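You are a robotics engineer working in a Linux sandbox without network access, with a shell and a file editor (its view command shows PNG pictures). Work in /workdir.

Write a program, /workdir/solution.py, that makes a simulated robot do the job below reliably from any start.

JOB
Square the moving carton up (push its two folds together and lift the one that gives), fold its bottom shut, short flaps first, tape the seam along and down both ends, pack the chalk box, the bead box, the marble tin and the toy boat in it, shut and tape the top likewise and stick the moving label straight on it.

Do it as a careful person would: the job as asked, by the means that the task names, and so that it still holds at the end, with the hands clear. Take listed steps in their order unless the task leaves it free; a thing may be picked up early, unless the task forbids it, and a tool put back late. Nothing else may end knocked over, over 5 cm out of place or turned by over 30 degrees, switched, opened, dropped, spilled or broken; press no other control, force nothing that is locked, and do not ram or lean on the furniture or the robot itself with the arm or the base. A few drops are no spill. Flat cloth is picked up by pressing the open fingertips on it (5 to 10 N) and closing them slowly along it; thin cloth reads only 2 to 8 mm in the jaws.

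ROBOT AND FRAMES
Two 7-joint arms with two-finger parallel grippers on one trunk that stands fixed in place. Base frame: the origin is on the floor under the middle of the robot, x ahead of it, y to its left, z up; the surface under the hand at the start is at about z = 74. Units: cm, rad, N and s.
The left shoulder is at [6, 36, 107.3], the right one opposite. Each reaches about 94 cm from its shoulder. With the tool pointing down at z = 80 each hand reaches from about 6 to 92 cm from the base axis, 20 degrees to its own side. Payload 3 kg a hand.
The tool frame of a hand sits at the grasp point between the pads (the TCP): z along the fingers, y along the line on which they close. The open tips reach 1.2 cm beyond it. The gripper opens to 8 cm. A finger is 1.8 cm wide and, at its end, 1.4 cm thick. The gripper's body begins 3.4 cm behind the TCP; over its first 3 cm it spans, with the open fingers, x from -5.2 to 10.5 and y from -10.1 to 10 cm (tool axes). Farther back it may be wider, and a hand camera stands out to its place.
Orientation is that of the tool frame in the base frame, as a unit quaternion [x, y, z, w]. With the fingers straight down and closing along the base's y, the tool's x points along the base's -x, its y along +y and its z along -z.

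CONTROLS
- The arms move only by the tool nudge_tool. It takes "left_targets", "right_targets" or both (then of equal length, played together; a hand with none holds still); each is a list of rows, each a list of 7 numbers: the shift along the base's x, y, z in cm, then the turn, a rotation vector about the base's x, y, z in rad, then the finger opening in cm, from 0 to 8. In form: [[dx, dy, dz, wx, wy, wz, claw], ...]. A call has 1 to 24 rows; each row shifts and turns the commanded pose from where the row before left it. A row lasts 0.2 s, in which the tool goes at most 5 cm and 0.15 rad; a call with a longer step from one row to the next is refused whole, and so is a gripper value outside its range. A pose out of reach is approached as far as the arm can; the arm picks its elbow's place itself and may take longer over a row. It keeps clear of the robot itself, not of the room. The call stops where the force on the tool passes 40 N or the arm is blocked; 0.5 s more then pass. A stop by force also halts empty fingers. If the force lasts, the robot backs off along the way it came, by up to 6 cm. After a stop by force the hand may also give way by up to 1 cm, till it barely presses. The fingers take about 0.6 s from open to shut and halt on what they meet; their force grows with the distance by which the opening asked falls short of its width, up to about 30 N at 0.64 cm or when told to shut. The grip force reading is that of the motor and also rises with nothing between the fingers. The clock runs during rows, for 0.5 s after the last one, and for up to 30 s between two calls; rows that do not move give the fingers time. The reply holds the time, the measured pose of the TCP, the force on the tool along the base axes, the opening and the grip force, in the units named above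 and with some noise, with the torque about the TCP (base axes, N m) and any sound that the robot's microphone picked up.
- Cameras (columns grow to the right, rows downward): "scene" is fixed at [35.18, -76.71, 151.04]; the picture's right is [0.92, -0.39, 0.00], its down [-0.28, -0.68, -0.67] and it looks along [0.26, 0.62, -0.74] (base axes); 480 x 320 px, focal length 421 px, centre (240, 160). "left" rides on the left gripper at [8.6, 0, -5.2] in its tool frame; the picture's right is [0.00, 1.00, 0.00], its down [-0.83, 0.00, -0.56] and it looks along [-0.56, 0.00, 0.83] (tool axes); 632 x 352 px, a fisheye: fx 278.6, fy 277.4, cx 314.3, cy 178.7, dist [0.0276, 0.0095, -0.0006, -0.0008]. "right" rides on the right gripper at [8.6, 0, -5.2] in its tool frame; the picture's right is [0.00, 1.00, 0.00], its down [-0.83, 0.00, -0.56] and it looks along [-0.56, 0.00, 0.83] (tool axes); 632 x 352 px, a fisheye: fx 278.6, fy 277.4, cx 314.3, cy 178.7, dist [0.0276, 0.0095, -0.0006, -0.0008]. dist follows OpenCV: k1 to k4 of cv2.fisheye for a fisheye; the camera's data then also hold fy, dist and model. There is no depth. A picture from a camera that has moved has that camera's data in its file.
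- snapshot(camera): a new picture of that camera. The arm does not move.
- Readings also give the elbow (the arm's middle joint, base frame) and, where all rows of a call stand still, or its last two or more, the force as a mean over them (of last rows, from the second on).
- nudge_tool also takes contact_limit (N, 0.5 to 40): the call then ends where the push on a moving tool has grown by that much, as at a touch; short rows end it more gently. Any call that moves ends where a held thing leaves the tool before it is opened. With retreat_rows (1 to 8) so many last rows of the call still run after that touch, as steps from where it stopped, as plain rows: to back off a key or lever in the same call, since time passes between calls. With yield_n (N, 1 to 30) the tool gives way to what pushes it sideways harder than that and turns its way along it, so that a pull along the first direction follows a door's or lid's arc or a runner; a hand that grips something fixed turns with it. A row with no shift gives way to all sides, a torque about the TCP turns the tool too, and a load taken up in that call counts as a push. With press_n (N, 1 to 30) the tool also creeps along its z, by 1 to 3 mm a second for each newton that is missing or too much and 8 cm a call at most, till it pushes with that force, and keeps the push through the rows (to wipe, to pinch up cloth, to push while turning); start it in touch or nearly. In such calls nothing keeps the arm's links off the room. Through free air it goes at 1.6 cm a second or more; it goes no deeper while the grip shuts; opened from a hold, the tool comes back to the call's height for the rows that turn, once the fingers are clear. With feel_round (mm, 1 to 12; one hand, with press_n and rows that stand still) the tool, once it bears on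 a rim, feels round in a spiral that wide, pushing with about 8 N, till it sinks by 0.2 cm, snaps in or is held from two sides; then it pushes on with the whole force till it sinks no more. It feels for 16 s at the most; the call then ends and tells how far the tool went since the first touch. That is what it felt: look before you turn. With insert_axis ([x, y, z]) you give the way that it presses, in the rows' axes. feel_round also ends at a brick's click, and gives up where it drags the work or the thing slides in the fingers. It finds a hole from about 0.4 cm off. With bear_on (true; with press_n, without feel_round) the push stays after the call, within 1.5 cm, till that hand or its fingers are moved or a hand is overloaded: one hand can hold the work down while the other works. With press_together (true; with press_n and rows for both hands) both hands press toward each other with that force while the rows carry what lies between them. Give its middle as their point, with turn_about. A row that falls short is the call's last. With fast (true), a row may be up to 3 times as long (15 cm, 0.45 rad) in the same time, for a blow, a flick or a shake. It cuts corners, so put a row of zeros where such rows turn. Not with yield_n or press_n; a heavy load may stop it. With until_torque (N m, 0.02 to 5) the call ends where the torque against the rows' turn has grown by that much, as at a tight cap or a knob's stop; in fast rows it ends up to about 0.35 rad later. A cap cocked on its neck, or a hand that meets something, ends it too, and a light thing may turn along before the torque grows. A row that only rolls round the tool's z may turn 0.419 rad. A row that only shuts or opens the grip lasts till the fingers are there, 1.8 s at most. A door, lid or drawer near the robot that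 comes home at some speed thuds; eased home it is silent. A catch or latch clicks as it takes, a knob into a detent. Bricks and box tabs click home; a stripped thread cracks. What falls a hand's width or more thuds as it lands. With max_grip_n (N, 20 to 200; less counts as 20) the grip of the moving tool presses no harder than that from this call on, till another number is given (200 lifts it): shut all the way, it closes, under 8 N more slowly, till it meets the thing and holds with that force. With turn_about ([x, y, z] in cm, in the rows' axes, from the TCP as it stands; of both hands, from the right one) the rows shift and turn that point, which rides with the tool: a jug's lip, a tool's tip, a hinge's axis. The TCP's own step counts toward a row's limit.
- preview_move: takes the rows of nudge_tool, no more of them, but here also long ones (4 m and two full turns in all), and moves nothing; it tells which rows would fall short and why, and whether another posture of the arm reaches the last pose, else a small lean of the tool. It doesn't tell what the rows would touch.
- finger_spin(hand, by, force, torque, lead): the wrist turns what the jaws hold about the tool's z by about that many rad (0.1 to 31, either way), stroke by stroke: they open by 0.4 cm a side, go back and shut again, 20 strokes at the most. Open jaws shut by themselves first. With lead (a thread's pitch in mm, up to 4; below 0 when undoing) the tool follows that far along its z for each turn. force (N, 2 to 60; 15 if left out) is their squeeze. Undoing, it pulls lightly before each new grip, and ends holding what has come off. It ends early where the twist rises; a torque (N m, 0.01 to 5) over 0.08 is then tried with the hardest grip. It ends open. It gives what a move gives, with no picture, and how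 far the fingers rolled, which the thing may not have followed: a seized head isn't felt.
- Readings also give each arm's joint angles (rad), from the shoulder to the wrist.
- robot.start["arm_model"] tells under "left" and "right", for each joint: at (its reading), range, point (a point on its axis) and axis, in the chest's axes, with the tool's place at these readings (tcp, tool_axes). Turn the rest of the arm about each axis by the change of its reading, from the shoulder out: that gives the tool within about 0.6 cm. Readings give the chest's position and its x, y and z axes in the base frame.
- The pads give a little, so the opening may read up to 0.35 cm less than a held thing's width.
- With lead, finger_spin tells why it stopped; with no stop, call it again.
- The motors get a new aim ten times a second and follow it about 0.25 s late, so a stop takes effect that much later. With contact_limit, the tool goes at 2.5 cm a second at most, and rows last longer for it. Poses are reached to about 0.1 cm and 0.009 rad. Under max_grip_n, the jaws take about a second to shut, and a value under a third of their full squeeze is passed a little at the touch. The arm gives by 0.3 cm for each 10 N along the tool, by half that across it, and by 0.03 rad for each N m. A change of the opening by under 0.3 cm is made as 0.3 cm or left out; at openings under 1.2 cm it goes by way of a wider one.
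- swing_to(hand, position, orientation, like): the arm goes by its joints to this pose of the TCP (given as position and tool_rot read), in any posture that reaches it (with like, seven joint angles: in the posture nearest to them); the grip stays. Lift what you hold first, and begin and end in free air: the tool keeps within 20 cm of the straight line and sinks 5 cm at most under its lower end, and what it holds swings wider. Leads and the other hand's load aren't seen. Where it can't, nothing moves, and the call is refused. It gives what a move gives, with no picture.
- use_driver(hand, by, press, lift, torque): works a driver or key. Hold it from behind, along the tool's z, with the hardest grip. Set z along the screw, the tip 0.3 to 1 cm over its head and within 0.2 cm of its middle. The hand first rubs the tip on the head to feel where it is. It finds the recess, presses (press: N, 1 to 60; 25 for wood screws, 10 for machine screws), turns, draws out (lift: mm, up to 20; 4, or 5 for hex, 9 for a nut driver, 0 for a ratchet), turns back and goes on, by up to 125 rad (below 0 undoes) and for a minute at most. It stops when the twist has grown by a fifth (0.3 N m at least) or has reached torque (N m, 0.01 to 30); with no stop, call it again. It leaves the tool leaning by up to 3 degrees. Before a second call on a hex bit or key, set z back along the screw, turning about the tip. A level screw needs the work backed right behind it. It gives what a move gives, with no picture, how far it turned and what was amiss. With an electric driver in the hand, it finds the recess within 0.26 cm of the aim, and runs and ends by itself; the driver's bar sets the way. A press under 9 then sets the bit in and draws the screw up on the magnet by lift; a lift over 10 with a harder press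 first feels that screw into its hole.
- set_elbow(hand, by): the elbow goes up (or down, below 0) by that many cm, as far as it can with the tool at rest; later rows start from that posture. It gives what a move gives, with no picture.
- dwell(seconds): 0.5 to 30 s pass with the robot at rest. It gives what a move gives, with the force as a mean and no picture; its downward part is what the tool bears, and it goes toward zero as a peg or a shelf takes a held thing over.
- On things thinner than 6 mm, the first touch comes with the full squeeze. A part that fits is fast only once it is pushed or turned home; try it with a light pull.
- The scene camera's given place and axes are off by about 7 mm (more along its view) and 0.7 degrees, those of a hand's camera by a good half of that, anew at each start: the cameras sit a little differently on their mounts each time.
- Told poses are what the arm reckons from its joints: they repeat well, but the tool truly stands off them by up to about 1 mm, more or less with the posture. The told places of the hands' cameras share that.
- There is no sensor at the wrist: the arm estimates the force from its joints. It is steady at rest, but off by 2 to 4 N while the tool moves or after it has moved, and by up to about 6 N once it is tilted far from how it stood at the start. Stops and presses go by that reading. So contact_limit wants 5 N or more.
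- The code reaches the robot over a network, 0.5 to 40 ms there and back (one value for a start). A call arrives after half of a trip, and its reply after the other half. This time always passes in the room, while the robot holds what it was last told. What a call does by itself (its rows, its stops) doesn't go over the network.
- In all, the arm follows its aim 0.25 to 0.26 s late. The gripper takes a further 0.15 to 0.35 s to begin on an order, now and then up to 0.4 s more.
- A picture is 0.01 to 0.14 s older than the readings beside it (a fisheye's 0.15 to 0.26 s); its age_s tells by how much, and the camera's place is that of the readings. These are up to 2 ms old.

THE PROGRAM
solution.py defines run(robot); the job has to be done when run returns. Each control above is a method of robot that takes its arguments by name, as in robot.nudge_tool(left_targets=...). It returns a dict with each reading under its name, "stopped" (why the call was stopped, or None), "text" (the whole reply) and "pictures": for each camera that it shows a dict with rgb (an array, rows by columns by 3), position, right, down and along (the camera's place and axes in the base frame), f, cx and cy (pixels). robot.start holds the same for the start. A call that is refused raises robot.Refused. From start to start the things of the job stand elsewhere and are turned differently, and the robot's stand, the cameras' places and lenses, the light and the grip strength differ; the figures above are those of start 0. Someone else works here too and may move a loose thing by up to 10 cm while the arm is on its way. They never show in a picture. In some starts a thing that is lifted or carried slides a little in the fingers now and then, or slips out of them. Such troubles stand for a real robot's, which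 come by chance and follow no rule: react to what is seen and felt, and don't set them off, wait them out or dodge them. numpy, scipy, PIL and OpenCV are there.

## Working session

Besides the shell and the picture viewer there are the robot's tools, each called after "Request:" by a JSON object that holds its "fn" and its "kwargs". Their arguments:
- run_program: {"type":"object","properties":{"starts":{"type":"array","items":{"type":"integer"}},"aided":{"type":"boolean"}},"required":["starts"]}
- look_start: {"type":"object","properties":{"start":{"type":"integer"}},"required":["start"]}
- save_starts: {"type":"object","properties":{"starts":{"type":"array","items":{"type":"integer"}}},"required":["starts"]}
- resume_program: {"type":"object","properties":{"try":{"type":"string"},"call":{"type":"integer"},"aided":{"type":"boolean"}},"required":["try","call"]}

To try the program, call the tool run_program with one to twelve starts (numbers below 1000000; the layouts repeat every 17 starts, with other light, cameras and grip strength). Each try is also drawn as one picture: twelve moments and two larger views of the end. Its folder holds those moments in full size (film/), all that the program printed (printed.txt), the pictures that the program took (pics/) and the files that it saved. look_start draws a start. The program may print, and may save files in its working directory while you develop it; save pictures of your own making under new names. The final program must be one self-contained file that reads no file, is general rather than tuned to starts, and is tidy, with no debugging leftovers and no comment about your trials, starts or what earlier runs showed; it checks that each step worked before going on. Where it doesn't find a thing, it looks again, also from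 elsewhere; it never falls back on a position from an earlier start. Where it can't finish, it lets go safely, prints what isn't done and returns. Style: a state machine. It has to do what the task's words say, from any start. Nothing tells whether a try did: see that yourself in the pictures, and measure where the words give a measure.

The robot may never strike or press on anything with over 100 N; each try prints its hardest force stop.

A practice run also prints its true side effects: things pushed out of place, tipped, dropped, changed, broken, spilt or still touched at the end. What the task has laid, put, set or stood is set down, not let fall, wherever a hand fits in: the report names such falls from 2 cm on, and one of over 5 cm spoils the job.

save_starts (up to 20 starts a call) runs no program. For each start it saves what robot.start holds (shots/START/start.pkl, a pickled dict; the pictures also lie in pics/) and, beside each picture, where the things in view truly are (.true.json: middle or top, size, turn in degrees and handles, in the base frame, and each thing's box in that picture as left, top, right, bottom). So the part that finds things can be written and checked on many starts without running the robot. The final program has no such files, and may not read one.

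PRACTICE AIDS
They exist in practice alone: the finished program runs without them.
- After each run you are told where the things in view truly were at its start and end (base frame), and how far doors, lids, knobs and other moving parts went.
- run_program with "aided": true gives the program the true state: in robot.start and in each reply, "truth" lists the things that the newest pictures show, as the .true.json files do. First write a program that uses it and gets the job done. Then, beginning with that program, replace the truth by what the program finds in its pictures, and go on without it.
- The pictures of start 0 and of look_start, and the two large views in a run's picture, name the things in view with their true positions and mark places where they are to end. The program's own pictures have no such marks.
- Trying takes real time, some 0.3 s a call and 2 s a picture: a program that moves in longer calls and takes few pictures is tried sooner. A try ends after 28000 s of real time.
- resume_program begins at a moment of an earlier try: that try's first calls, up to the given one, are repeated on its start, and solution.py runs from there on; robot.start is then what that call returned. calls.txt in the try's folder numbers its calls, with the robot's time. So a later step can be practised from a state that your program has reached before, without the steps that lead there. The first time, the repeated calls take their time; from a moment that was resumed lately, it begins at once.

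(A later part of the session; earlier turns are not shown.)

```bash
cd /workdir; cat src/p_job.py src/z_dev.py dev/main.py dev/mk.py dev/lib.py
```

```text
# ---------------------------------------------------------------- the job

def touching(point, axes, edge, opening=0.0):
    """The pose that brings a point of the hand, given in the tool's axes, to a place."""
    return point - axes @ edge, axes, opening


def folding(crease, outward, angle, reach, lean=0.0):
    """Shut fingers against the outside of a flap that is folded inward by an angle from upright."""
    along, face = UP * cos(angle) - outward * sin(angle), outward * cos(angle) + UP * sin(angle)
    if angle + lean < 0:
        return touching(crease + 7.4 * along + CARD * face, leaning(outward, lean), vec(-0.9, 0, reach - 6.2))
    return touching(crease + reach * along + CARD * face, leaning(outward, lean),
                    vec(-0.9 if angle + lean < 90 else 0.9, 0, 1.2))


def raised(pose, shift):
    return (pose[0] + shift, *pose[1:])


def together(stages):
    return {hand: [stage[hand] for stage in stages] for hand in HANDS}


def steps(first, last, size):
    return np.linspace(first, last, int(abs(last - first) / size) + 2)


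class Job:
    """Each state is a method that does one step, checks it and returns the name of the next state."""

    def __init__(self, robot):
        self.arms = Arms(robot)
        self.eyes = Eyes(self.arms)
        self.bottom_up = True

    @property
    def rim(self):
        """Height of the creases that are uppermost."""
        return RIM[self.bottom_up]

    def rest(self, hand):
        side = SIDE[hand] * Y
        return vec(self.work.x - 8, self.work.y, 112) + 30 * side, leaning(side)

    def over_flat(self, place, height, spread=11):
        """Both hands on the flat carton's middle line, the fingertips at a height."""
        return {hand: (place(-SIDE[hand] * spread, 0, height + 1.2), leaning(-place.a), 5) for hand in HANDS}

    def survey(self):
        arms = self.arms
        arms.enter({hand: [(vec(48, 22 * SIDE[hand], 116), leaning(-X, -12))] for hand in HANDS})
        flat = self.eyes.survey()
        arms.enter({hand: [self.over_flat(Place(flat.x - 3, flat.y, -90), 30, 17)[hand]] for hand in HANDS})
        self.flat, self.front, self.lane = self.eyes.calibrate()
        low, high = self.lane
        x, y = max(self.front + 10, 58), np.clip(-4, low + 18, max(low + 18, high - 17))
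        self.work = Place(x, y, bearing(vec(x, y, 0) - SHOULDER) + 95 - (x - 55) * 0.15)
        return "place_flat"

    def place_flat(self):
        """Slides the flat carton to where a finger fits beside each fold; it may have to push the toys' board aside."""
        arms, flat, (low, high) = self.arms, self.flat, self.lane
        goal = Place(self.front + 5, low + 18.5 + np.clip((high - low - 37) / 2, FINGER_ROOM, 5), -90)
        swing, way = np.clip(wrap(goal.yaw - flat.yaw), -90, 90), [flat]
        if abs(swing) > 8:
            turning = Place(goal.x, max(goal.y, low + 23), flat.yaw)
            way += [turning.moved(yaw=angle) for angle in steps(0, swing, 8)]
        if high - goal.y - 18.5 < FINGER_ROOM - 0.2:
            way += [goal, goal.moved(a=-FINGER_ROOM - 0.3)]
        way = together([self.over_flat(place, 0.65) for place in way + [goal]])
        arms.enter({hand: [raised(way[hand][0], 14 * UP), *way[hand]] for hand in HANDS})
        arms.move(together([self.over_flat(flat, 2)]))
        arms.move(together([self.over_flat(flat, 0.65)]), step=0.5)
        arms.move({hand: way[hand][1:] for hand in HANDS}, step=2, angle=0.1, hold=1)
        arms.move(together([self.over_flat(goal, 10), self.over_flat(goal, 24, 19)]))
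        self.flat, self.lane = self.eyes.flat(goal)
        return "open_up"

    def open_up(self):
        """Pushes the two folds together, so that the right one rises, and takes it on past square."""
        arms, start = self.arms, self.flat.moved(a=-18.5)
        slide = np.clip(12 - (self.lane[1] - start.y), 0, 10)
        ahead = max(0, 54 - start.x)
        upright = leaning(-start.a)
        hull = np.array([[-3.2, 0, -3.4], [-5.2, 0, -4], [-5.2, 0, -7.5]]) - vec(-0.9, 0, 1.2)

        def poses(angle, squeeze, lower=0.0, share=0.0):
            at = start.moved(a=slide * share, b=ahead * share - 1.3)
            lean = np.interp(angle * (share > 0), [45, 75], [0, 24])
            axes, height = leaning(-at.a, lean), 0.15 + 2.3 * sin(lean)
            face = UP * cos(angle) - at.a * sin(angle)
            clear = ((at(-CARD * sin(angle), 0, height) + hull @ axes.T - at(0, 0, CARD)) @ face).min() - CARD
            left = -CARD * sin(angle) + min(0, clear) / sin(angle)
            right = 22 + 15 * cos(angle) + CARD * sin(angle) + lower * np.tan(np.radians(max(0, angle - 90)))
            return (touching(at(left + squeeze, 0, height), axes, vec(-0.9, 0, 1.2), 5),
                    touching(at(right - squeeze, 0, 0.28 + 15 * sin(angle) - lower), turn(at.b, 5) @ upright,
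                             vec(0.9, 0, 1.2), 5))

        def play(stages, **options):
            arms.move(dict(zip(HANDS, zip(*(poses(*stage) for stage in stages)))), **options)

        beside = poses(2, -0.4)
        arms.move({hand: [raised(pose, 9 * UP), raised(pose, 2 * UP)] for hand, pose in zip(HANDS, beside)})
        play([(2, -0.4), (2, 0)], step=0.7)
        play([(2, 1.1), (5, 1.1)], step=0.13)
        play([(10, 0.8), (15, 0.55), (25, 0.35), (35, 0.2), (42, 0.1), (35, 0), (25, 0), (14, -0.3), (12, -0.8),
              (12, -0.8, 1.8), (14, 0, 1.8), (20, 0.2, 1.8), (30, 0.2, 1.8)], step=0.8)
        play([(angle, 0.15, 1.8, np.interp(angle, [30, 70], [0, 1])) for angle in range(35, 116, 5)]
             + [(angle, 0, 1.8, 1) for angle in (115, 105, 95, 85)] + [(78, -1, 1.8, 1)], step=1.0)
        fold = start.moved(a=slide, b=ahead)
        arms.move({LEFT: [raised(arms.aim[LEFT], 12 * UP), (fold(-8, 0, 32), leaning(Y, -10))],
                   RIGHT: [raised(arms.aim[RIGHT], 8 * UP + 3 * start.a), self.rest(RIGHT)]})
        self.tube, self.shear = self.eyes.tube(fold)
        return "stand_up"

    def stand_up(self):
        """Takes the upper bottom flap and sets the carton on its top flaps."""
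        arms, tube, work, shear = self.arms, self.tube, self.work, self.shear
        crease = tube(11 + 15 * cos(shear) - PINCH, -WALL / 2, CARD * 1.5 + 15 * sin(shear))
        end = work(PINCH - 7.5 * cos(shear), -7.675 * sin(shear), self.rim - 0.1)
        swing = wrap(work.yaw + 180 - tube.yaw)

        def holding(point, pitch, yaw=0.0, back=0.0, opening=0):
            axes = turn(UP, yaw) @ turn(tube.a, -pitch) @ tool(tube.b, -tube.a)
            return point - (5.8 + back) * axes[:, 2], axes, opening

        reach = [holding(crease + 12 * UP, 10, 0, 5, 5), holding(crease, 10, 0, 5, 5), holding(crease, 10, 0, 0, 5)]
        lift = [holding(crease + 4 * UP, 20), holding(0.7 * crease + 0.3 * end + 9 * UP, 40),
                holding(end + 6 * UP, 70, swing / 3), holding(end + 3 * UP, 92, swing)]
        arms.enter({LEFT: reach + lift})
        arms.move({LEFT: reach[1:]}, step=3)
        arms.grip({LEFT: 0})
        arms.move({LEFT: lift}, step=3, angle=0.12)
        arms.move({LEFT: [holding(end + 0.15 * UP, 90, swing)]}, step=1)
        return "square"

    def square(self):
        """Holds both long flaps, shears the walls past square and back, and bends these flaps outward."""
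        arms, work = self.arms, self.work

        def pinching(hand, box, shear, bend=0.0, opening=0):
            crease = box(SIDE[hand] * (PINCH - 7.5 * cos(shear)), -SIDE[hand] * 7.675 * sin(shear), self.rim - 0.1)
            tilt = turn(box.a, SIDE[hand] * bend)
            return crease + 5.8 * tilt @ UP, tilt @ leaning(SIDE[hand] * box.a), opening

        def both(stages):
            return {hand: [pinching(hand, work, *stage) for stage in stages] for hand in HANDS}

        above = raised(pinching(RIGHT, work, self.shear, 0, 5), 12 * UP - 6 * work.a)
        arms.enter({RIGHT: [above, pinching(RIGHT, work, 70), pinching(RIGHT, work, 90, 55)]})
        box, shear = self.eyes.box([RIGHT], work, True, self.shear, (0, 0, 0, 0))
        take = pinching(RIGHT, box, shear, 0, 5)
        arms.move({RIGHT: [raised(take, 6 * UP), take]}, step=3)
        arms.grip({RIGHT: 0})
        arms.move(both([(s,) for s in [*steps(shear, 132, 8), 132, 132, *steps(132, 90, 8)]]), step=2)
        arms.move(both([(90, bend) for bend in (15, 30, 45, 55, 55, 40, 25)]))
        arms.grip({hand: 5 for hand in HANDS})
        arms.move({hand: [raised(arms.aim[hand], -5 * arms.aim[hand][1][:, 2]),
                          (work(SIDE[hand] * 14, 0, self.rim + 16), leaning(SIDE[hand] * work.a), 0)] for hand in HANDS})
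        self.box, self.shear = self.eyes.box(HANDS, work, True, 90, (-25, 0, -25, 0))
        return "fold_short"

    def fold_short(self):
        arms, box = self.arms, self.box
        outward = {LEFT: box.a, RIGHT: -box.a}

        def at(hand, angle):
            return folding(box(0, 0, self.rim - 0.1) + 11 * outward[hand], outward[hand], angle,
                           np.interp(angle, [0, 60, 100, 130], [6, 5, 4, 3.2]))

        first = 0 if self.bottom_up else -60
        arms.move({hand: [raised(at(hand, first), 2 * outward[hand] + z * UP) for z in (6, 0)] for hand in HANDS})
        arms.move({hand: [at(hand, angle) for angle in [*steps(first, 130, 9), 130, *steps(130, 70, 15)]]
                   for hand in HANDS}, step=1.5)
        arms.move({hand: [raised(arms.aim[hand], 10 * UP + 5 * outward[hand])] for hand in HANDS})
        self.eyes.box(HANDS, box, self.bottom_up, 90, (-25, 69, -25, 69))
        return "fold_long"

    def fold_long(self):
        """The right hand holds the short flaps down till the first long flap covers them."""
        arms, box = self.arms, self.box
        outward = {LEFT: -box.b, RIGHT: box.b}
        first = -28 if self.bottom_up else -60

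        def at(hand, angle):
            return folding(box(0, 0, self.rim) + 7.5 * outward[hand], outward[hand], angle,
                           np.interp(angle, [0, 60, 100], [6, 4.5, 4]), np.interp(angle, [0, 60], [0, 28]))

        def beside(hand, height):
            return raised(at(hand, first), 2 * outward[hand] + height * UP)

        def holding(height):
            return box(0, 4.3, self.rim + 1.2 + height), leaning(box.b), 8

        arms.enter({LEFT: [beside(LEFT, 12), at(LEFT, 0), at(LEFT, 92)], RIGHT: [holding(14), at(RIGHT, 92)]})
        arms.move({LEFT: [beside(LEFT, 0)], RIGHT: [holding(4)]})
        arms.move({RIGHT: [holding(-0.5)]}, step=1.2)
        arms.move({LEFT: [at(LEFT, angle) for angle in steps(first, 65, 9)]}, step=1.2)
        arms.move({RIGHT: [holding(3), holding(11), beside(RIGHT, 8), beside(RIGHT, 0)]}, step=3)
        arms.move({LEFT: [at(LEFT, angle) for angle in steps(65, 92, 9)]}, step=1.2)
        arms.move({RIGHT: [at(RIGHT, angle) for angle in steps(first, 92, 9)]}, step=1.2, hold=2)
        arms.move({hand: [raised(arms.aim[hand], 4 * UP + outward[hand])] for hand in HANDS}, step=1.5)
        arms.move({LEFT: [raised(arms.aim[LEFT], 8 * UP), (box(10, 0, self.rim + 20), leaning(box.a))],
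                   RIGHT: [raised(arms.aim[RIGHT], 8 * UP), self.rest(RIGHT)]})
        self.box, self.shear = self.eyes.box([LEFT], box, self.bottom_up, 90, (45, 69, 45, 69))
        return "take_gun"
# ---- dev only
import pickle, json, time, traceback
np.set_printoptions(precision=1, suppress=True, linewidth=220)
_log=open('log.txt','w')
def log(*a): _log.write(' '.join(str(x) for x in a)+'\n'); _log.flush()
TRUTH={}; NCALL=[0]; QUIET=[False]
def _f(v): return '['+' '.join('%.1f'%x for x in v)+']'
_call=Arms.call
def _logged(self,name,**kw):
    try: rep=_call(self,name,**kw)
    except Exception as e: log('REFUSED',name,e); raise
    NCALL[0]+=1
    if name=='snapshot':
        for t in rep.get('truth') or []: TRUTH[t['name']]=dict(t,n=NCALL[0])
        return rep
    hs=[h for h in HANDS if h+'_targets' in kw or kw.get('hand')==h]
    ex=[l for l in rep['text'].split('\n') if not l.startswith(('t:','left_','right_','chest','left joints','right joints','stops so far'))]
    if not QUIET[0] or ex and not ex[0].startswith('heard'):
        log('#%d %.0fs%s'%(NCALL[0],rep['t'],' sw' if name=='swing_to' else ''),*['%s%s F%s o%.1f q%s'%(h[0].upper(),_f(self.pose(h)[0]),_f(self.force(h)),self.opening(h),_f(self.joints(h))) for h in hs],' | '.join(ex)[:200])
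    return rep
Arms.call=_logged
import sys
def _pic(self,cam,_o=Arms.picture):
    pic=_o(self,cam); tr=self.readings.get('truth'); name='%03d_%s_%s'%(NCALL[0],STATE[0],cam[0])
    pickle.dump({'pic':pic,'truth':tr,'state':{k:v for k,v in self.readings.items() if k.startswith(('left','right','t'))and k!='truth'}},open(name+'.pkl','wb')); cv2.imwrite(name+'.png',pic['rgb'][:,:,::-1]); return pic
Arms.picture=_pic; STATE=['']
def tell(*keys):
    for n,t in TRUTH.items():
        if any(k in n for k in keys) and t['n']>=NCALL[0]-1: log('   T',n,{k:v for k,v in t.items() if k in('centre','top','yaw','tilt','now','handles')})
def angles():
    c=TRUTH.get('moving carton'); i=TRUTH.get('moving carton inside'); new=lambda t:t and t['n']>=NCALL[0]-1
    log('   A',' '.join('%s=%.0f'%(''.join(w[0] for w in n.split()[2:]),t['now']) for n,t in sorted(TRUTH.items()) if 'now' in t and new(t) and abs(t['now'])>1.5), new(c) and (c['centre'],c['yaw'],c['tilt']), new(i) and i['top'])
def _settle(fits,*a,_o=settle,**k):
    r=_o(fits,*a,**k); log('   fit',*['%s %.2f'%(_f(f.values),f.agreement) for f in fits]); return r
settle=_settle
def _wrapeyes(name):
    o=getattr(Eyes,name)
    def w(self,*a,**k):
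        try: return o(self,*a,**k)
        finally: angles()
    setattr(Eyes,name,w)
for _n in ('calibrate','flat','tube','box'): _wrapeyes(_n)

def run(robot):
    import base64
    job=Job(robot); state='survey'
    for t in robot.start.get('truth') or []: TRUTH[t['name']]=dict(t,n=0)
    if CHECK:
        ck=pickle.loads(base64.b64decode(CHECK)); state=ck['state']; NCALL[0]=ck['n']; TRUTH.update(ck['truth'])
        un=lambda v:Place(*v[1:]) if isinstance(v,tuple) and len(v)==4 and isinstance(v[0],str) and v[0]=='Place' else {k:un(x) for k,x in v.items()} if isinstance(v,dict) else v
        job.__dict__.update(un(ck['job'])); job.arms.aim,job.arms.claw=ck['aim'],ck['claw']; [job.eyes.cameras[h].__dict__.update(ck['cams'][h]) for h in HANDS]; job.eyes.__dict__.update(un(ck['eyes']))
    else: pickle.dump(robot.start,open('start.pkl','wb'))
    pk=lambda v:('Place',v.x,v.y,v.yaw) if isinstance(v,Place) else {k:pk(x) for k,x in v.items() if k not in('arms','eyes')} if isinstance(v,dict) else v
    while state:
        STATE[0]=state; log('==',state,NCALL[0],'%.0fs'%job.arms.readings['t'])
        pickle.dump(dict(state=state,n=NCALL[0],truth=TRUTH,job=pk(job.__dict__),cams={h:c.__dict__ for h,c in job.eyes.cameras.items()},eyes=pk({k:v for k,v in job.eyes.__dict__.items() if k not in('cameras','first','fits')}),aim=job.arms.aim,claw=job.arms.claw),open('ck_%03d_%s.pkl'%(NCALL[0],state),'wb'))
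        if state==STOP or not hasattr(job,state): break
        try: state=job.step(state) if hasattr(job,'step') else getattr(job,state)()
        except Exception: log(traceback.format_exc()[-900:]); break
#!/usr/bin/env python3
# mk.py [stop=STATE] [from=RUN:STATE[:k]] [extra files]
import sys,glob,base64,os,py_compile
os.chdir('/workdir'); o=dict(a.split('=') for a in sys.argv[1:] if '=' in a); extra=[a for a in sys.argv[1:] if '=' not in a]
ck=''
if 'from' in o:
    r,st,*k=o['from'].split(':'); d=glob.glob('runs/%s*'%r)[0]; f=sorted(glob.glob(d+'/ck_*_%s.pkl'%st),key=lambda f:int(os.path.basename(f).split('_')[1]))[int(k[0]) if k else -1]
    ck=base64.b64encode(open(f,'rb').read()).decode(); print('resume',os.path.basename(d),int(os.path.basename(f).split('_')[1]))
src=''.join(open(f).read() for f in sorted(glob.glob('src/[a-y]_*.py'))+['src/z_dev.py']+extra+['dev/main.py'])
open('solution.py','w').write(src+'\nSTOP=%r\nCHECK=%r\n'%(o.get('stop'),ck)); py_compile.compile('solution.py',doraise=True)
import glob,sys,os,pickle,json
exec(''.join(open(f).read() for f in sorted(glob.glob('/workdir/src/[a-y]_*.py'))))
np.set_printoptions(precision=1, suppress=True, linewidth=220)
def best(hand,poses):
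    q=postures(hand,poses[0])
    if not len(q): return -9,None,None
    r,e=follow(hand,q,poses); i=np.argmax(r); return r[i],q[i],e[i]
def rd(f): return pickle.load(open(f,'rb'))
def cams(): return {h:Camera() for h in HANDS}
def view(f,C):
    d=rd(f); n=os.path.basename(f)[:-4]; h=LEFT if (n[-1]=='l' or n[0]=='l') else RIGHT; st=d['state']
    v=View(C[h],d['pic'],(np.array(st[h+'_position']),Rotation.from_quat(st[h+'_tool_rot']).as_matrix()),st[h+'_opening']); v.truth={t['name']:t for t in d['truth'] or []}; v.state=st; v.file=f; v.hand=h; v.raw=d['pic']['rgb']
    return v
def draw(v,fits,k=1):
    im=(v.raw*(.55+.45*v.free[...,None])).astype(np.uint8); im=cv2.resize(im,None,fx=k,fy=k,interpolation=cv2.INTER_CUBIC)
    for f in fits:
        for vv,index,shares,pix,nor,w in f.pairs:
            if vv is v:
                m=v.project(on_slabs(f.shape(*f.values),index,shares)); ok=(np.linalg.norm(m-pix,axis=1)<2.1)&(w>.25)
                for p,o in zip(m,ok): cv2.circle(im,tuple(int((x+.5)*k*16-8) for x in p),12,(0,255,0) if o else (255,0,0),-1,cv2.LINE_AA,4)
    return im
def layout(s):
    """all that is known of a layout at its start"""
    T={}
    fs=[f for k in range(s%17,400,17) for f in glob.glob('/workdir/shots/%d/pics/*.true.json'%k)]
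    for f in fs:
        for t in json.load(open(f))['things']: T[t['name']]=t
    for k in range(s%17,400,17):
        for f in glob.glob('/workdir/runs/*_start%d/[lr][12].pkl'%k)+glob.glob('/workdir/runs/*_start%d/00?_survey*.pkl'%k):
            try:
                for t in rd(f)['truth'] or []: T.setdefault(t['name'],t)
            except Exception: pass
    return T
def show(ims,cols=2,scale=1):
    ims=[cv2.resize(i,None,fx=scale,fy=scale,interpolation=cv2.INTER_AREA if scale<1 else cv2.INTER_CUBIC) for i in ims]
    H=max(i.shape[0] for i in ims); W=max(i.shape[1] for i in ims); out=np.zeros((-(-len(ims)//cols)*H,cols*W,3),np.uint8)
    for k,i in enumerate(ims): out[k//cols*H:k//cols*H+i.shape[0],k%cols*W:k%cols*W+i.shape[1]]=i if i.ndim==3 else i[...,None]
    cv2.imwrite('/workdir/tmp/m.png',out[...,::-1])
def start_of(f): return int(f.split('_start')[1].split('/')[0])
```

```bash
cd /workdir; cat runs/044_start0/log.txt; echo ------; cat runs/044_start9/log.txt
```

```text
== survey 0 0s
#1 2s sw L[57.2 24.9 106.9] F[-1.1 -0.2 0.4] o8.0 q[-0.8 0.1 1.2 2.0 -0.3 1.4 0.5] 
#2 5s sw L[48.0 22.0 116.0] F[-0.9 -1.4 2.5] o8.0 q[-1.6 0.6 2.1 2.1 -0.3 1.6 0.7] 
#3 7s sw R[52.3 -14.8 106.3] F[-0.4 1.5 -0.6] o8.0 q[-0.6 0.1 1.0 2.0 -0.0 1.4 0.4] 
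#4 10s sw R[48.0 -22.0 116.0] F[-0.1 1.3 -1.3] o8.0 q[-1.6 0.5 2.1 2.1 -0.3 1.6 0.7] 
   fit [59.9 -9.6 84.6] 0.74 [60.9 26.8 -0.9] 0.62 [61.1 -44.9 -1.8] 0.77
#7 13s sw R[56.9 -26.6 105.2] F[-0.3 1.8 0.4] o8.0 q[-1.7 0.2 2.0 2.2 -0.2 1.0 1.9] 
#8 15s L[56.9 7.4 105.2] F[-0.8 -0.6 1.7] o5.0 q[-0.7 0.7 1.5 1.9 -0.7 1.3 -0.6] 
   fit [60.2 -9.2 84.6] 0.62 [61.0 26.9 -0.8] 0.70 [61.5 -44.7 -1.6] 0.57
   fit [60.4 -9.6 84.6] 0.86 [61.3 26.7 -0.8] 0.92 [62.0 -44.4 -1.5] 0.80
   A bw=178 lw=2 rw=2 ([61.4, -2.2, 74.2], -95.0, 0) [56.9, -1.8, 81.8]
== place_flat 10 15s
#11 20s sw R[61.9 -21.0 102.2] F[-1.9 0.6 -1.9] o8.0 q[-0.4 0.1 0.6 2.1 0.1 0.9 1.7] 
#12 23s sw R[59.4 -20.6 89.9] F[-1.2 1.9 -0.3] o8.0 q[0.8 0.3 -0.6 2.2 0.3 0.7 1.8] 
#13 24s L[61.5 1.3 89.8] F[-0.4 -1.2 1.0] o5.0 q[-0.3 0.9 1.1 1.7 -0.9 1.1 -0.6] 
#14 25s L[61.4 1.3 77.2] F[-1.1 -1.1 2.4] o5.0 q[-0.2 1.1 0.9 1.7 -1.1 1.0 -0.5] R[59.3 -20.5 77.1] F[-1.0 1.7 -0.1] o5.0 q[0.7 0.6 -0.4 2.1 0.5 0.5 1.6] 
#15 27s L[61.5 1.4 76.2] F[-3.7 4.8 10.3] o5.0 q[-0.2 1.1 0.9 1.7 -1.1 0.9 -0.5] R[59.4 -20.6 76.4] F[-3.8 0.2 16.1] o5.0 q[0.7 0.6 -0.4 2.1 0.5 0.5 1.6] 
#16 30s L[49.6 3.3 76.2] F[-0.7 7.0 10.5] o5.0 q[-0.3 0.9 0.9 2.1 -1.2 0.8 -0.2] R[49.6 -18.6 76.5] F[0.8 5.5 15.4] o5.0 q[0.8 0.5 -0.3 2.4 0.5 0.3 1.6] 
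#17 31s L[49.4 11.2 99.2] F[-2.2 -0.5 2.1] o5.0 q[-1.0 0.7 1.7 2.3 -0.8 1.1 -0.5] R[49.4 -26.8 99.2] F[-0.8 1.5 -1.1] o5.0 q[0.9 -0.3 -0.7 2.5 -0.2 0.8 1.9] 
   fit [61.2 27.8 -1.7] 0.83
   fit [49.6 -7.6 -89.6] 0.90
   A bw=178 lw=2 rw=2 ([49.9, -0.3, 74.2], -90.0, 0) [45.4, -0.3, 81.8]
== open_up 19 31s
#20 33s L[48.1 12.2 77.4] F[-0.9 0.4 0.9] o5.0 q[-0.6 0.8 1.0 2.3 -1.2 0.7 -0.2] R[48.3 -27.5 77.9] F[-0.1 1.6 1.1] o5.0 q[0.7 0.4 -0.4 2.5 0.9 0.3 1.1] 
#21 35s L[48.1 11.8 75.2] F[-1.1 1.1 0.7] o5.0 q[-0.5 0.9 0.9 2.3 -1.3 0.7 -0.2] R[48.4 -27.1 75.8] F[-0.1 -1.5 0.5] o5.0 q[0.7 0.5 -0.4 2.5 0.9 0.3 1.0] 
#22 39s L[48.3 11.8 75.2] F[-1.7 25.9 5.1] o5.0 q[-0.5 0.9 0.9 2.3 -1.3 0.7 -0.2] R[48.4 -27.0 76.6] F[-0.8 -25.4 -1.0] o5.0 q[0.7 0.4 -0.4 2.5 0.9 0.3 1.1] 
#23 44s L[48.1 12.0 75.4] F[-0.5 0.7 2.3] o5.0 q[-0.6 0.9 0.9 2.3 -1.3 0.7 -0.2] R[48.3 -26.4 80.3] F[0.1 1.1 0.3] o5.0 q[0.9 0.3 -0.5 2.6 0.8 0.4 1.2] 
#24 47s L[48.2 12.1 75.3] F[-0.1 9.5 3.6] o5.0 q[-0.5 0.9 0.9 2.3 -1.3 0.7 -0.2] R[48.4 -25.4 81.1] F[0.0 -9.7 0.3] o5.0 q[0.9 0.3 -0.6 2.6 0.7 0.4 1.3] 
#25 53s L[52.8 4.3 75.9] F[0.7 3.1 3.6] o5.0 q[-0.6 1.1 1.0 2.1 -1.3 0.4 -0.4] R[52.9 -22.4 88.5] F[0.5 -4.5 0.3] o5.0 q[1.0 0.2 -0.7 2.4 0.4 0.6 1.5] 
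#26 58s L[52.8 3.8 75.8] F[0.6 1.0 3.0] o5.0 q[-0.6 1.1 1.0 2.1 -1.3 0.4 -0.3] R[53.0 -26.4 88.1] F[-0.9 1.7 -0.9] o5.0 q[0.9 0.2 -0.7 2.5 0.4 0.6 1.4] 
#27 63s L[54.0 8.6 105.2] F[0.2 -0.7 1.4] o5.0 q[-0.8 0.6 1.6 2.0 -0.8 1.4 -0.5] R[50.1 -35.1 111.3] F[-1.1 1.5 -2.8] o5.0 q[1.2 -0.7 -1.0 2.3 -0.6 1.3 -0.9] 
#28 64s L[54.1 8.9 106.0] F[-0.5 -0.5 0.2] o5.0 q[-0.8 0.6 1.6 1.9 -0.7 1.4 -0.5] R[50.0 -35.3 112.0] F[-0.2 1.1 -1.5] o5.0 q[1.2 -0.8 -1.0 2.3 -0.6 1.4 -1.0] 
   fit [54.1 3.2 -88.9 39.1] 0.87
   A bw=132 lw=48 rw=48 False [50.0, -8.7, 81.8]
== stand_up 29 64s
#30 66s sw L[49.4 -0.6 102.0] F[0.4 1.1 2.8] o5.0 q[-0.4 0.7 1.5 2.1 -1.5 1.6 0.0] 
#31 68s sw L[38.8 -12.2 97.9] F[3.4 -0.8 3.8] o5.0 q[0.0 0.9 1.4 2.3 -2.2 2.0 0.7] 
#32 70s L[43.6 -12.2 85.0] F[4.0 -0.7 3.7] o5.0 q[0.2 1.1 1.0 2.2 -2.4 1.9 0.8] 
#33 71s L[43.6 -12.1 85.0] F[4.4 -0.2 3.5] o0.3 q[0.2 1.1 1.0 2.2 -2.4 1.9 0.8] 
#34 75s L[61.1 -1.1 100.4] F[-0.5 -1.5 1.4] o0.3 q[-0.4 1.3 1.7 1.6 -1.3 1.6 0.2] 
#35 76s L[60.9 -1.1 97.6] F[-0.2 0.8 2.3] o0.3 q[-0.4 1.3 1.6 1.6 -1.3 1.6 0.3] 
== square 35 76s
#36 80s sw R[69.3 -30.5 107.8] F[-1.8 1.3 -0.6] o5.0 q[-0.7 0.4 0.9 1.7 -0.4 1.2 -1.2] 
#37 82s sw R[58.5 -14.4 109.4] F[-0.1 0.7 -2.0] o5.0 q[-0.9 0.9 1.7 1.9 -0.9 1.5 -1.2] 
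   fit [58.2 -7.4 125.4 50.0 4.1 1.3 -2.2 1.7] 0.27
   fit [57.5 -7.5 124.8 55.2 1.5 2.9 20.6 2.6] 0.80
   A bw=124 lw=56 rw=56 ([49.7, -7.4, 86.9], -55.0, 90) [55.9, -2.9, 91.3]
#39 84s R[54.1 -13.7 97.4] F[-0.4 1.5 0.0] o5.0 q[-1.0 1.0 1.6 2.2 -1.0 1.3 -1.1] 
#40 85s R[54.1 -13.7 97.4] F[0.3 1.7 -0.1] o0.3 q[-1.0 1.0 1.6 2.2 -1.0 1.3 -1.1] 
#41 90s L[59.9 5.2 97.5] F[-0.5 0.7 0.1] o0.3 q[-0.6 1.3 1.7 1.8 -1.3 1.6 0.3] R[56.0 -15.9 97.4] F[0.3 -0.1 -1.1] o0.3 q[-1.0 1.0 1.6 2.1 -1.0 1.3 -1.1] 
#42 93s L[61.9 6.7 96.8] F[-1.4 -1.2 1.0] o0.3 q[-0.6 1.2 1.5 1.6 -0.8 1.4 -0.0] R[54.0 -17.3 96.9] F[-0.3 0.4 -3.8] o0.3 q[-1.3 1.0 1.6 2.5 -1.4 0.8 -1.0] 
#43 95s L[61.9 6.6 96.8] F[-1.4 0.9 1.6] o5.0 q[-0.6 1.2 1.5 1.6 -0.8 1.5 -0.0] R[54.0 -17.3 96.9] F[-1.1 0.5 -3.3] o5.0 q[-1.3 1.0 1.6 2.5 -1.4 0.8 -0.9] 
#44 97s L[49.9 6.1 107.7] F[-0.8 2.6 1.2] o0.0 q[-0.9 0.9 1.8 2.1 -0.9 1.4 0.3] R[66.0 -16.9 107.8] F[-1.0 0.1 -1.3] o0.0 q[-0.8 0.9 1.5 1.7 -0.9 1.5 -1.4] 
   fit [57.0 -4.1 125.6 81.2 -25.0 -18.0 -25.1 -2.2] 0.86
   A bbf=-24 bw=98 fbf=-24 lw=82 rw=82 ([50.1, -7.4, 86.6], -55.0, 90) [56.4, -3.0, 91.1]
== fold_short 46 97s
#47 98s L[48.5 7.5 98.8] F[-0.4 1.4 1.0] o0.0 q[-0.9 0.9 1.7 2.2 -1.0 1.3 0.3] R[65.2 -15.6 98.9] F[-0.2 1.2 -0.9] o0.0 q[-0.8 0.9 1.4 1.8 -1.0 1.3 -1.3] 
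#48 104s L[53.0 1.4 93.3] F[-1.0 -0.4 2.9] o0.0 q[-0.6 1.0 1.4 2.0 -1.1 1.2 0.3] R[60.9 -9.6 93.4] F[-0.9 2.0 -0.4] o0.0 q[-0.7 1.0 1.4 1.9 -1.0 1.2 -1.1] 
#49 105s L[52.5 2.1 94.8] F[-1.4 -1.1 2.2] o0.0 q[-0.6 1.0 1.4 2.0 -1.1 1.2 0.3] R[61.4 -10.2 94.8] F[0.1 0.8 -1.5] o0.0 q[-0.7 1.0 1.4 1.9 -1.0 1.2 -1.2] 
#50 106s L[49.6 6.2 104.8] F[-0.7 0.6 1.1] o0.0 q[-0.9 0.9 1.7 2.1 -0.9 1.4 0.3] R[64.3 -14.3 104.8] F[-1.1 0.0 -0.4] o0.0 q[-0.8 0.9 1.5 1.7 -0.9 1.4 -1.3] 
   fit [57.1 -4.2 125.4 85.9 -26.7 69.0 -25.1 69.0] 0.74
   A bbf=-24 bw=94 fbf=-24 lbf=56 lw=86 rbf=56 rw=86 ([50.5, -8.2, 86.6], -54.0, 90) [56.7, -3.7, 91.1]
== fold_long 52 106s
#53 109s L[68.4 4.2 109.9] F[1.0 -1.6 1.6] o0.0 q[-0.3 1.1 1.6 1.3 -1.1 1.7 -1.6] R[53.5 -6.6 107.0] F[1.4 0.1 -1.1] o8.0 q[-0.9 0.5 1.6 2.0 -0.5 1.2 0.3] 
#54 110s L[68.4 4.1 97.9] F[-0.6 -0.3 -0.6] o0.0 q[-0.4 1.2 1.5 1.4 -1.2 1.5 -1.5] R[53.5 -6.6 97.0] F[-0.7 1.3 0.8] o8.0 q[-0.7 0.6 1.3 2.1 -0.7 1.0 0.4] 
#55 111s R[53.5 -6.5 92.6] F[-0.6 0.7 4.6] o7.9 q[-0.6 0.6 1.2 2.1 -0.7 0.9 0.4] 
#56 115s L[59.8 -1.9 95.6] F[2.5 4.8 5.0] o0.0 q[-0.4 1.4 1.6 1.5 -0.9 1.5 -1.5] 
#57 118s R[45.5 -12.3 98.0] F[-0.2 1.4 0.8] o0.0 q[-1.2 0.5 1.8 2.4 -0.7 1.0 0.4] 
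#58 119s L[59.3 -2.4 94.0] F[-1.9 -2.5 11.7] o0.0 q[-0.4 1.5 1.6 1.5 -1.0 1.5 -1.5] 
#59 123s R[54.4 -5.9 93.7] F[-0.8 -3.3 4.6] o0.0 q[-0.6 0.4 1.0 2.4 -1.1 0.2 0.7] 
#60 124s L[60.2 -1.7 97.4] F[-3.0 0.4 2.0] o0.0 q[-0.4 1.4 1.6 1.5 -0.9 1.5 -1.5] R[53.7 -6.5 97.4] F[-1.7 0.9 -3.1] o0.0 q[-0.9 0.3 1.3 2.4 -0.9 0.2 0.6] 
#61 128s L[51.0 4.1 111.8] F[0.8 0.7 1.2] o0.0 q[-0.8 0.8 1.8 1.9 -0.8 1.5 0.2] R[50.0 -35.4 112.1] F[-0.2 1.6 -1.3] o0.0 q[-1.7 1.0 2.1 2.3 -0.8 1.6 -0.9] 
   fit [56.3 -3.7 126.3 87.8 43.0 72.5 45.1 81.1] 0.88
   A bbf=45 bw=92 fbf=42 lbf=88 lw=88 rbf=89 rw=88 ([50.3, -8.1, 86.6], -54.0, 90) [56.5, -3.5, 91.1]
== take_gun 62 128s
------
== survey 0 0s
#1 2s sw L[54.5 25.1 106.8] F[1.5 1.3 -2.1] o8.0 q[-0.8 0.1 1.1 2.0 -0.3 1.4 0.5] 
#2 5s sw L[48.0 22.0 116.0] F[0.5 -0.3 0.1] o8.0 q[-1.6 0.5 2.1 2.1 -0.3 1.6 0.7] 
#3 7s sw R[51.2 -14.7 103.3] F[-1.4 -0.9 0.6] o8.0 q[-0.6 0.1 1.0 2.1 -0.0 1.3 0.4] 
#4 10s sw R[48.0 -22.0 116.0] F[-0.9 -0.5 0.4] o8.0 q[-1.6 0.6 2.1 2.1 -0.3 1.6 0.7] 
   fit [58.6 -5.7 -13.5] 0.74 [56.6 28.2 -0.5] 0.68 [59.0 -45.4 0.2] 0.56
#7 14s sw R[52.2 -21.7 121.8] F[-0.7 1.6 0.2] o8.0 q[-0.3 -0.0 0.8 1.7 -0.4 1.8 0.5] 
#8 18s sw R[55.6 -22.7 105.2] F[-0.5 0.8 1.7] o8.0 q[1.9 0.4 -1.8 2.2 0.5 1.1 1.5] 
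#9 21s L[55.6 11.2 105.2] F[1.2 -0.4 -0.9] o5.0 q[-0.9 0.7 1.6 2.0 -0.7 1.3 -0.6] 
   fit [58.8 -5.6 -13.7] 0.77 [56.7 28.3 -0.2] 0.69 [58.8 -45.4 0.2] 0.51
   fit [59.1 -5.4 -13.5] 0.97 [56.9 28.4 -0.5] 0.90 [59.7 -45.3 0.3] 0.64
   A bw=178 lw=2 False [50.9, -8.1, 81.8]
== place_flat 11 21s
#12 25s sw R[66.3 -22.0 103.5] F[-0.8 0.3 0.6] o8.0 q[1.0 0.4 -0.9 1.8 0.1 1.1 1.1] 
#13 27s sw R[69.8 -7.9 89.8] F[-0.1 1.1 2.0] o8.0 q[0.4 0.6 0.1 1.6 -0.0 0.9 0.7] 
#14 29s L[50.4 1.2 94.3] F[2.5 -0.1 -0.9] o5.0 q[-0.5 0.6 1.2 2.1 -0.7 0.9 0.5] left hand out of reach, approached as far as the arm can: row 8 (row 8: the arm would meet the other arm; short by 1.9 cm and 0.122 rad)
Traceback (most recent call last):
  File "solution.py", line 975, in run
    try: state=job.step(state) if hasattr(job,'step') else getattr(job,state)()
                                                           ~~~~~~~~~~~~~~~~~~^^
  File "solution.py", line 782, in place_flat
    arms.enter({hand: [raised(way[hand][0], 14 * UP), *way[hand]] for hand in HANDS})
    ~~~~~~~~~~^^^^^^^^^^^^^^^^^^^^^^^^^^^^^^^^^^^^^^^^^^^^^^^^^^^^^^^^^^^^^^^^^^^^^^^
  File "solution.py", line 345, in enter
    self.move(direct)
    ~~~~~~~~~^^^^^^^^
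  File "solution.py", line 294, in move
    raise Trouble("a move ended early (%s)" % (reply["stopped"] or "out of reach"))
<run_path>.Trouble: a move ended early (out of reach)
```

```bash
cd /workdir; tail -22 runs/044_start7/log.txt; echo ------; tail -32 runs/044_start8/log.txt; ls runs/044_start0 runs/044_start0/film
```

```text
#17 34s L[39.2 7.3 76.2] F[0.2 10.3 17.3] o5.0 q[-0.4 0.8 1.0 2.4 -1.3 0.6 0.0] R[39.2 -14.7 76.5] F[0.0 3.8 16.2] o5.0 q[1.2 0.4 -0.5 2.6 0.9 0.2 1.4] 
#18 37s L[39.1 15.0 99.1] F[1.5 -1.1 -0.4] o5.0 q[-1.4 0.8 2.0 2.6 -0.8 1.1 -0.4] R[39.1 -23.0 99.2] F[1.0 -1.2 -0.6] o5.0 q[2.6 0.8 -2.2 2.7 0.8 1.1 1.4] 
   fit [52.2 37.0 -80.5] 0.74
   fit [39.2 -3.8 -89.9] 0.77
   A bw=178 lw=2 ([39.6, 3.4, 74.2], -91.0, 0) [35.1, 3.4, 81.8]
== open_up 20 37s
#21 39s L[38.0 16.0 77.2] F[0.9 2.1 0.7] o5.0 q[-0.8 0.7 1.0 2.6 -1.4 0.6 -0.1] R[37.9 -23.6 77.9] F[0.7 -0.4 -0.2] o5.0 q[1.5 0.4 -0.9 2.7 1.4 0.4 0.9] 
#22 40s L[37.9 16.1 75.2] F[1.9 0.9 1.1] o5.0 q[-0.7 0.7 1.0 2.6 -1.5 0.6 -0.0] R[37.9 -23.6 76.0] F[0.2 0.4 0.6] o5.0 q[1.4 0.5 -0.8 2.7 1.5 0.4 0.8] stopped in row 4 (left hand): the force on the tool passed its limit at 40 N (the readings are from after the stop); the commanded pose is now the measured one
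Traceback (most recent call last):
  File "solution.py", line 975, in run
    try: state=job.step(state) if hasattr(job,'step') else getattr(job,state)()
                                                           ~~~~~~~~~~~~~~~~~~^^
  File "solution.py", line 815, in open_up
    play([(2, -0.4), (2, 0)], step=0.7)
    ~~~~^^^^^^^^^^^^^^^^^^^^^^^^^^^^^^^
  File "solution.py", line 811, in play
    arms.move(dict(zip(HANDS, zip(*(poses(*stage) for stage in stages)))), **options)
    ~~~~~~~~~^^^^^^^^^^^^^^^^^^^^^^^^^^^^^^^^^^^^^^^^^^^^^^^^^^^^^^^^^^^^^^^^^^^^^^^^
  File "solution.py", line 294, in move
    raise Trouble("a move ended early (%s)" % (reply["stopped"] or "out of reach"))
<run_path>.Trouble: a move ended early (stopped in row 4 (left hand): the force on the tool passed its limit at 40 N (the readings are from after the stop); the commanded pose is now the measured one)

------
#21 34s L[58.9 5.7 75.3] F[-1.1 25.4 4.1] o5.0 q[-0.3 1.1 0.9 1.9 -1.1 0.9 -0.4] R[59.0 -33.0 76.7] F[-0.7 -21.8 -0.8] o5.0 q[0.2 0.5 -0.1 2.2 0.4 0.4 1.3] 
#22 40s L[58.7 6.1 75.3] F[-0.4 2.6 -0.9] o5.0 q[-0.4 1.1 0.9 1.9 -1.1 0.9 -0.4] R[59.0 -32.4 80.4] F[0.3 0.6 -0.3] o5.0 q[0.3 0.4 -0.2 2.3 0.4 0.5 1.3] 
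#23 43s L[58.8 6.2 75.3] F[0.0 11.4 -1.8] o5.0 q[-0.4 1.1 0.9 1.9 -1.2 0.9 -0.4] R[59.0 -31.5 81.3] F[-0.7 -11.4 1.6] o5.0 q[0.3 0.4 -0.2 2.3 0.4 0.5 1.4] 
#24 48s L[58.7 5.5 75.7] F[1.2 8.7 -0.6] o5.0 q[-0.6 1.2 1.0 2.0 -1.2 0.5 -0.5] R[58.9 -20.4 88.2] F[0.9 -8.4 1.2] o5.0 q[0.5 0.3 -0.2 2.2 0.2 0.6 1.7] 
#25 53s L[58.7 3.2 75.8] F[1.5 0.5 1.7] o5.0 q[-0.5 1.2 1.0 1.9 -1.2 0.5 -0.5] R[59.0 -27.3 88.3] F[-0.9 0.9 -0.9] o5.0 q[0.4 0.3 -0.2 2.3 0.2 0.6 1.5] 
#26 58s L[59.9 8.1 105.3] F[-0.7 0.6 -0.5] o5.0 q[-0.6 0.7 1.4 1.7 -0.8 1.4 -0.6] R[56.8 -34.7 111.3] F[-0.6 0.5 -0.7] o5.0 q[0.3 -0.1 -0.3 2.1 -0.0 1.2 -1.4] 
#27 59s L[60.0 8.3 106.1] F[0.3 1.0 -2.0] o5.0 q[-0.6 0.7 1.4 1.7 -0.8 1.5 -0.6] R[56.6 -34.9 112.1] F[-0.6 0.0 -0.5] o5.0 q[0.3 -0.2 -0.3 2.1 -0.0 1.2 -1.5] 
   fit [60.2 1.9 -89.0 38.2] 0.87
   A bw=134 lw=46 False [56.0, -9.2, 81.8]
== stand_up 28 59s
#29 62s L[44.7 -13.7 97.8] F[2.1 3.2 -2.1] o5.0 q[0.3 0.6 1.0 2.2 -2.0 1.6 0.8] 
#30 63s L[49.7 -13.6 84.9] F[0.6 2.8 -1.4] o5.0 q[0.4 0.9 0.8 2.0 -2.3 1.6 0.9] 
#31 64s L[49.7 -13.5 84.9] F[-0.1 2.7 -1.6] o0.3 q[0.4 0.9 0.8 2.0 -2.3 1.6 0.9] 
#32 68s L[67.9 -1.1 100.5] F[0.8 0.2 -1.0] o0.3 q[-0.2 1.0 1.2 1.3 -0.8 1.4 -0.1] 
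#33 69s L[67.7 -1.1 97.6] F[1.4 1.1 -0.7] o0.3 q[-0.2 1.0 1.1 1.4 -0.9 1.4 -0.1] 
== square 33 69s
#34 72s sw R[68.7 -40.8 107.6] F[-0.5 1.2 -0.9] o5.0 q[-0.6 0.3 0.7 1.7 -0.6 1.3 -1.2] 
#35 74s sw R[64.5 -13.8 109.4] F[-0.1 0.2 -0.9] o5.0 q[-0.7 0.9 1.6 1.7 -0.9 1.5 -1.2] 
   fit [63.7 -6.2 121.4 54.8 14.1 5.1 -0.6 1.8] 0.64
   A bw=125 lw=55 rw=55 ([55.9, -5.8, 86.8], -58.0, 90) [62.3, -1.7, 91.4]
#37 75s R[61.3 -12.7 105.1] F[-0.1 1.2 -0.6] o5.0 q[-0.8 0.9 1.6 1.8 -0.9 1.4 -1.1] right hand out of reach, approached as far as the arm can: row 3 (row 3: the arm would meet the other arm; short by 2.2 cm and 0.0 rad)
Traceback (most recent call last):
  File "solution.py", line 975, in run
    try: state=job.step(state) if hasattr(job,'step') else getattr(job,state)()
                                                           ~~~~~~~~~~~~~~~~~~^^
  File "solution.py", line 864, in square
    arms.move({RIGHT: [raised(take, 6 * UP), take]}, step=3)
    ~~~~~~~~~^^^^^^^^^^^^^^^^^^^^^^^^^^^^^^^^^^^^^^^^^^^^^^^
  File "solution.py", line 294, in move
    raise Trouble("a move ended early (%s)" % (reply["stopped"] or "out of reach"))
<run_path>.Trouble: a move ended early (out of reach)

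runs/044_start0:
005_survey_l.pkl
005_survey_l.png
006_survey_r.pkl
006_survey_r.png
009_survey_l.pkl
009_survey_l.png
010_survey_r.pkl
010_survey_r.png
018_place_flat_l.pkl
018_place_flat_l.png
019_place_flat_r.pkl
019_place_flat_r.png
029_open_up_l.pkl
029_open_up_l.png
038_square_r.pkl
038_square_r.png
045_square_l.pkl
045_square_l.png
046_square_r.pkl
046_square_r.png
051_fold_short_l.pkl
051_fold_short_l.png
052_fold_short_r.pkl
052_fold_short_r.png
062_fold_long_l.pkl
062_fold_long_l.png
calls.txt
ck_000_survey.pkl
ck_010_place_flat.pkl
ck_019_open_up.pkl
ck_029_stand_up.pkl
ck_035_square.pkl
ck_046_fold_short.pkl
ck_052_fold_long.pkl
ck_062_take_gun.pkl
film
film.png
log.txt
pics
printed.txt
solution.py
start.pkl

runs/044_start0/film:
00_0s.png
01_13s.png
02_25s.png
03_31s.png
04_44s.png
05_58s.png
06_70s.png
07_82s.png
08_97s.png
09_104s.png
10_118s.png
11_128s.png
```

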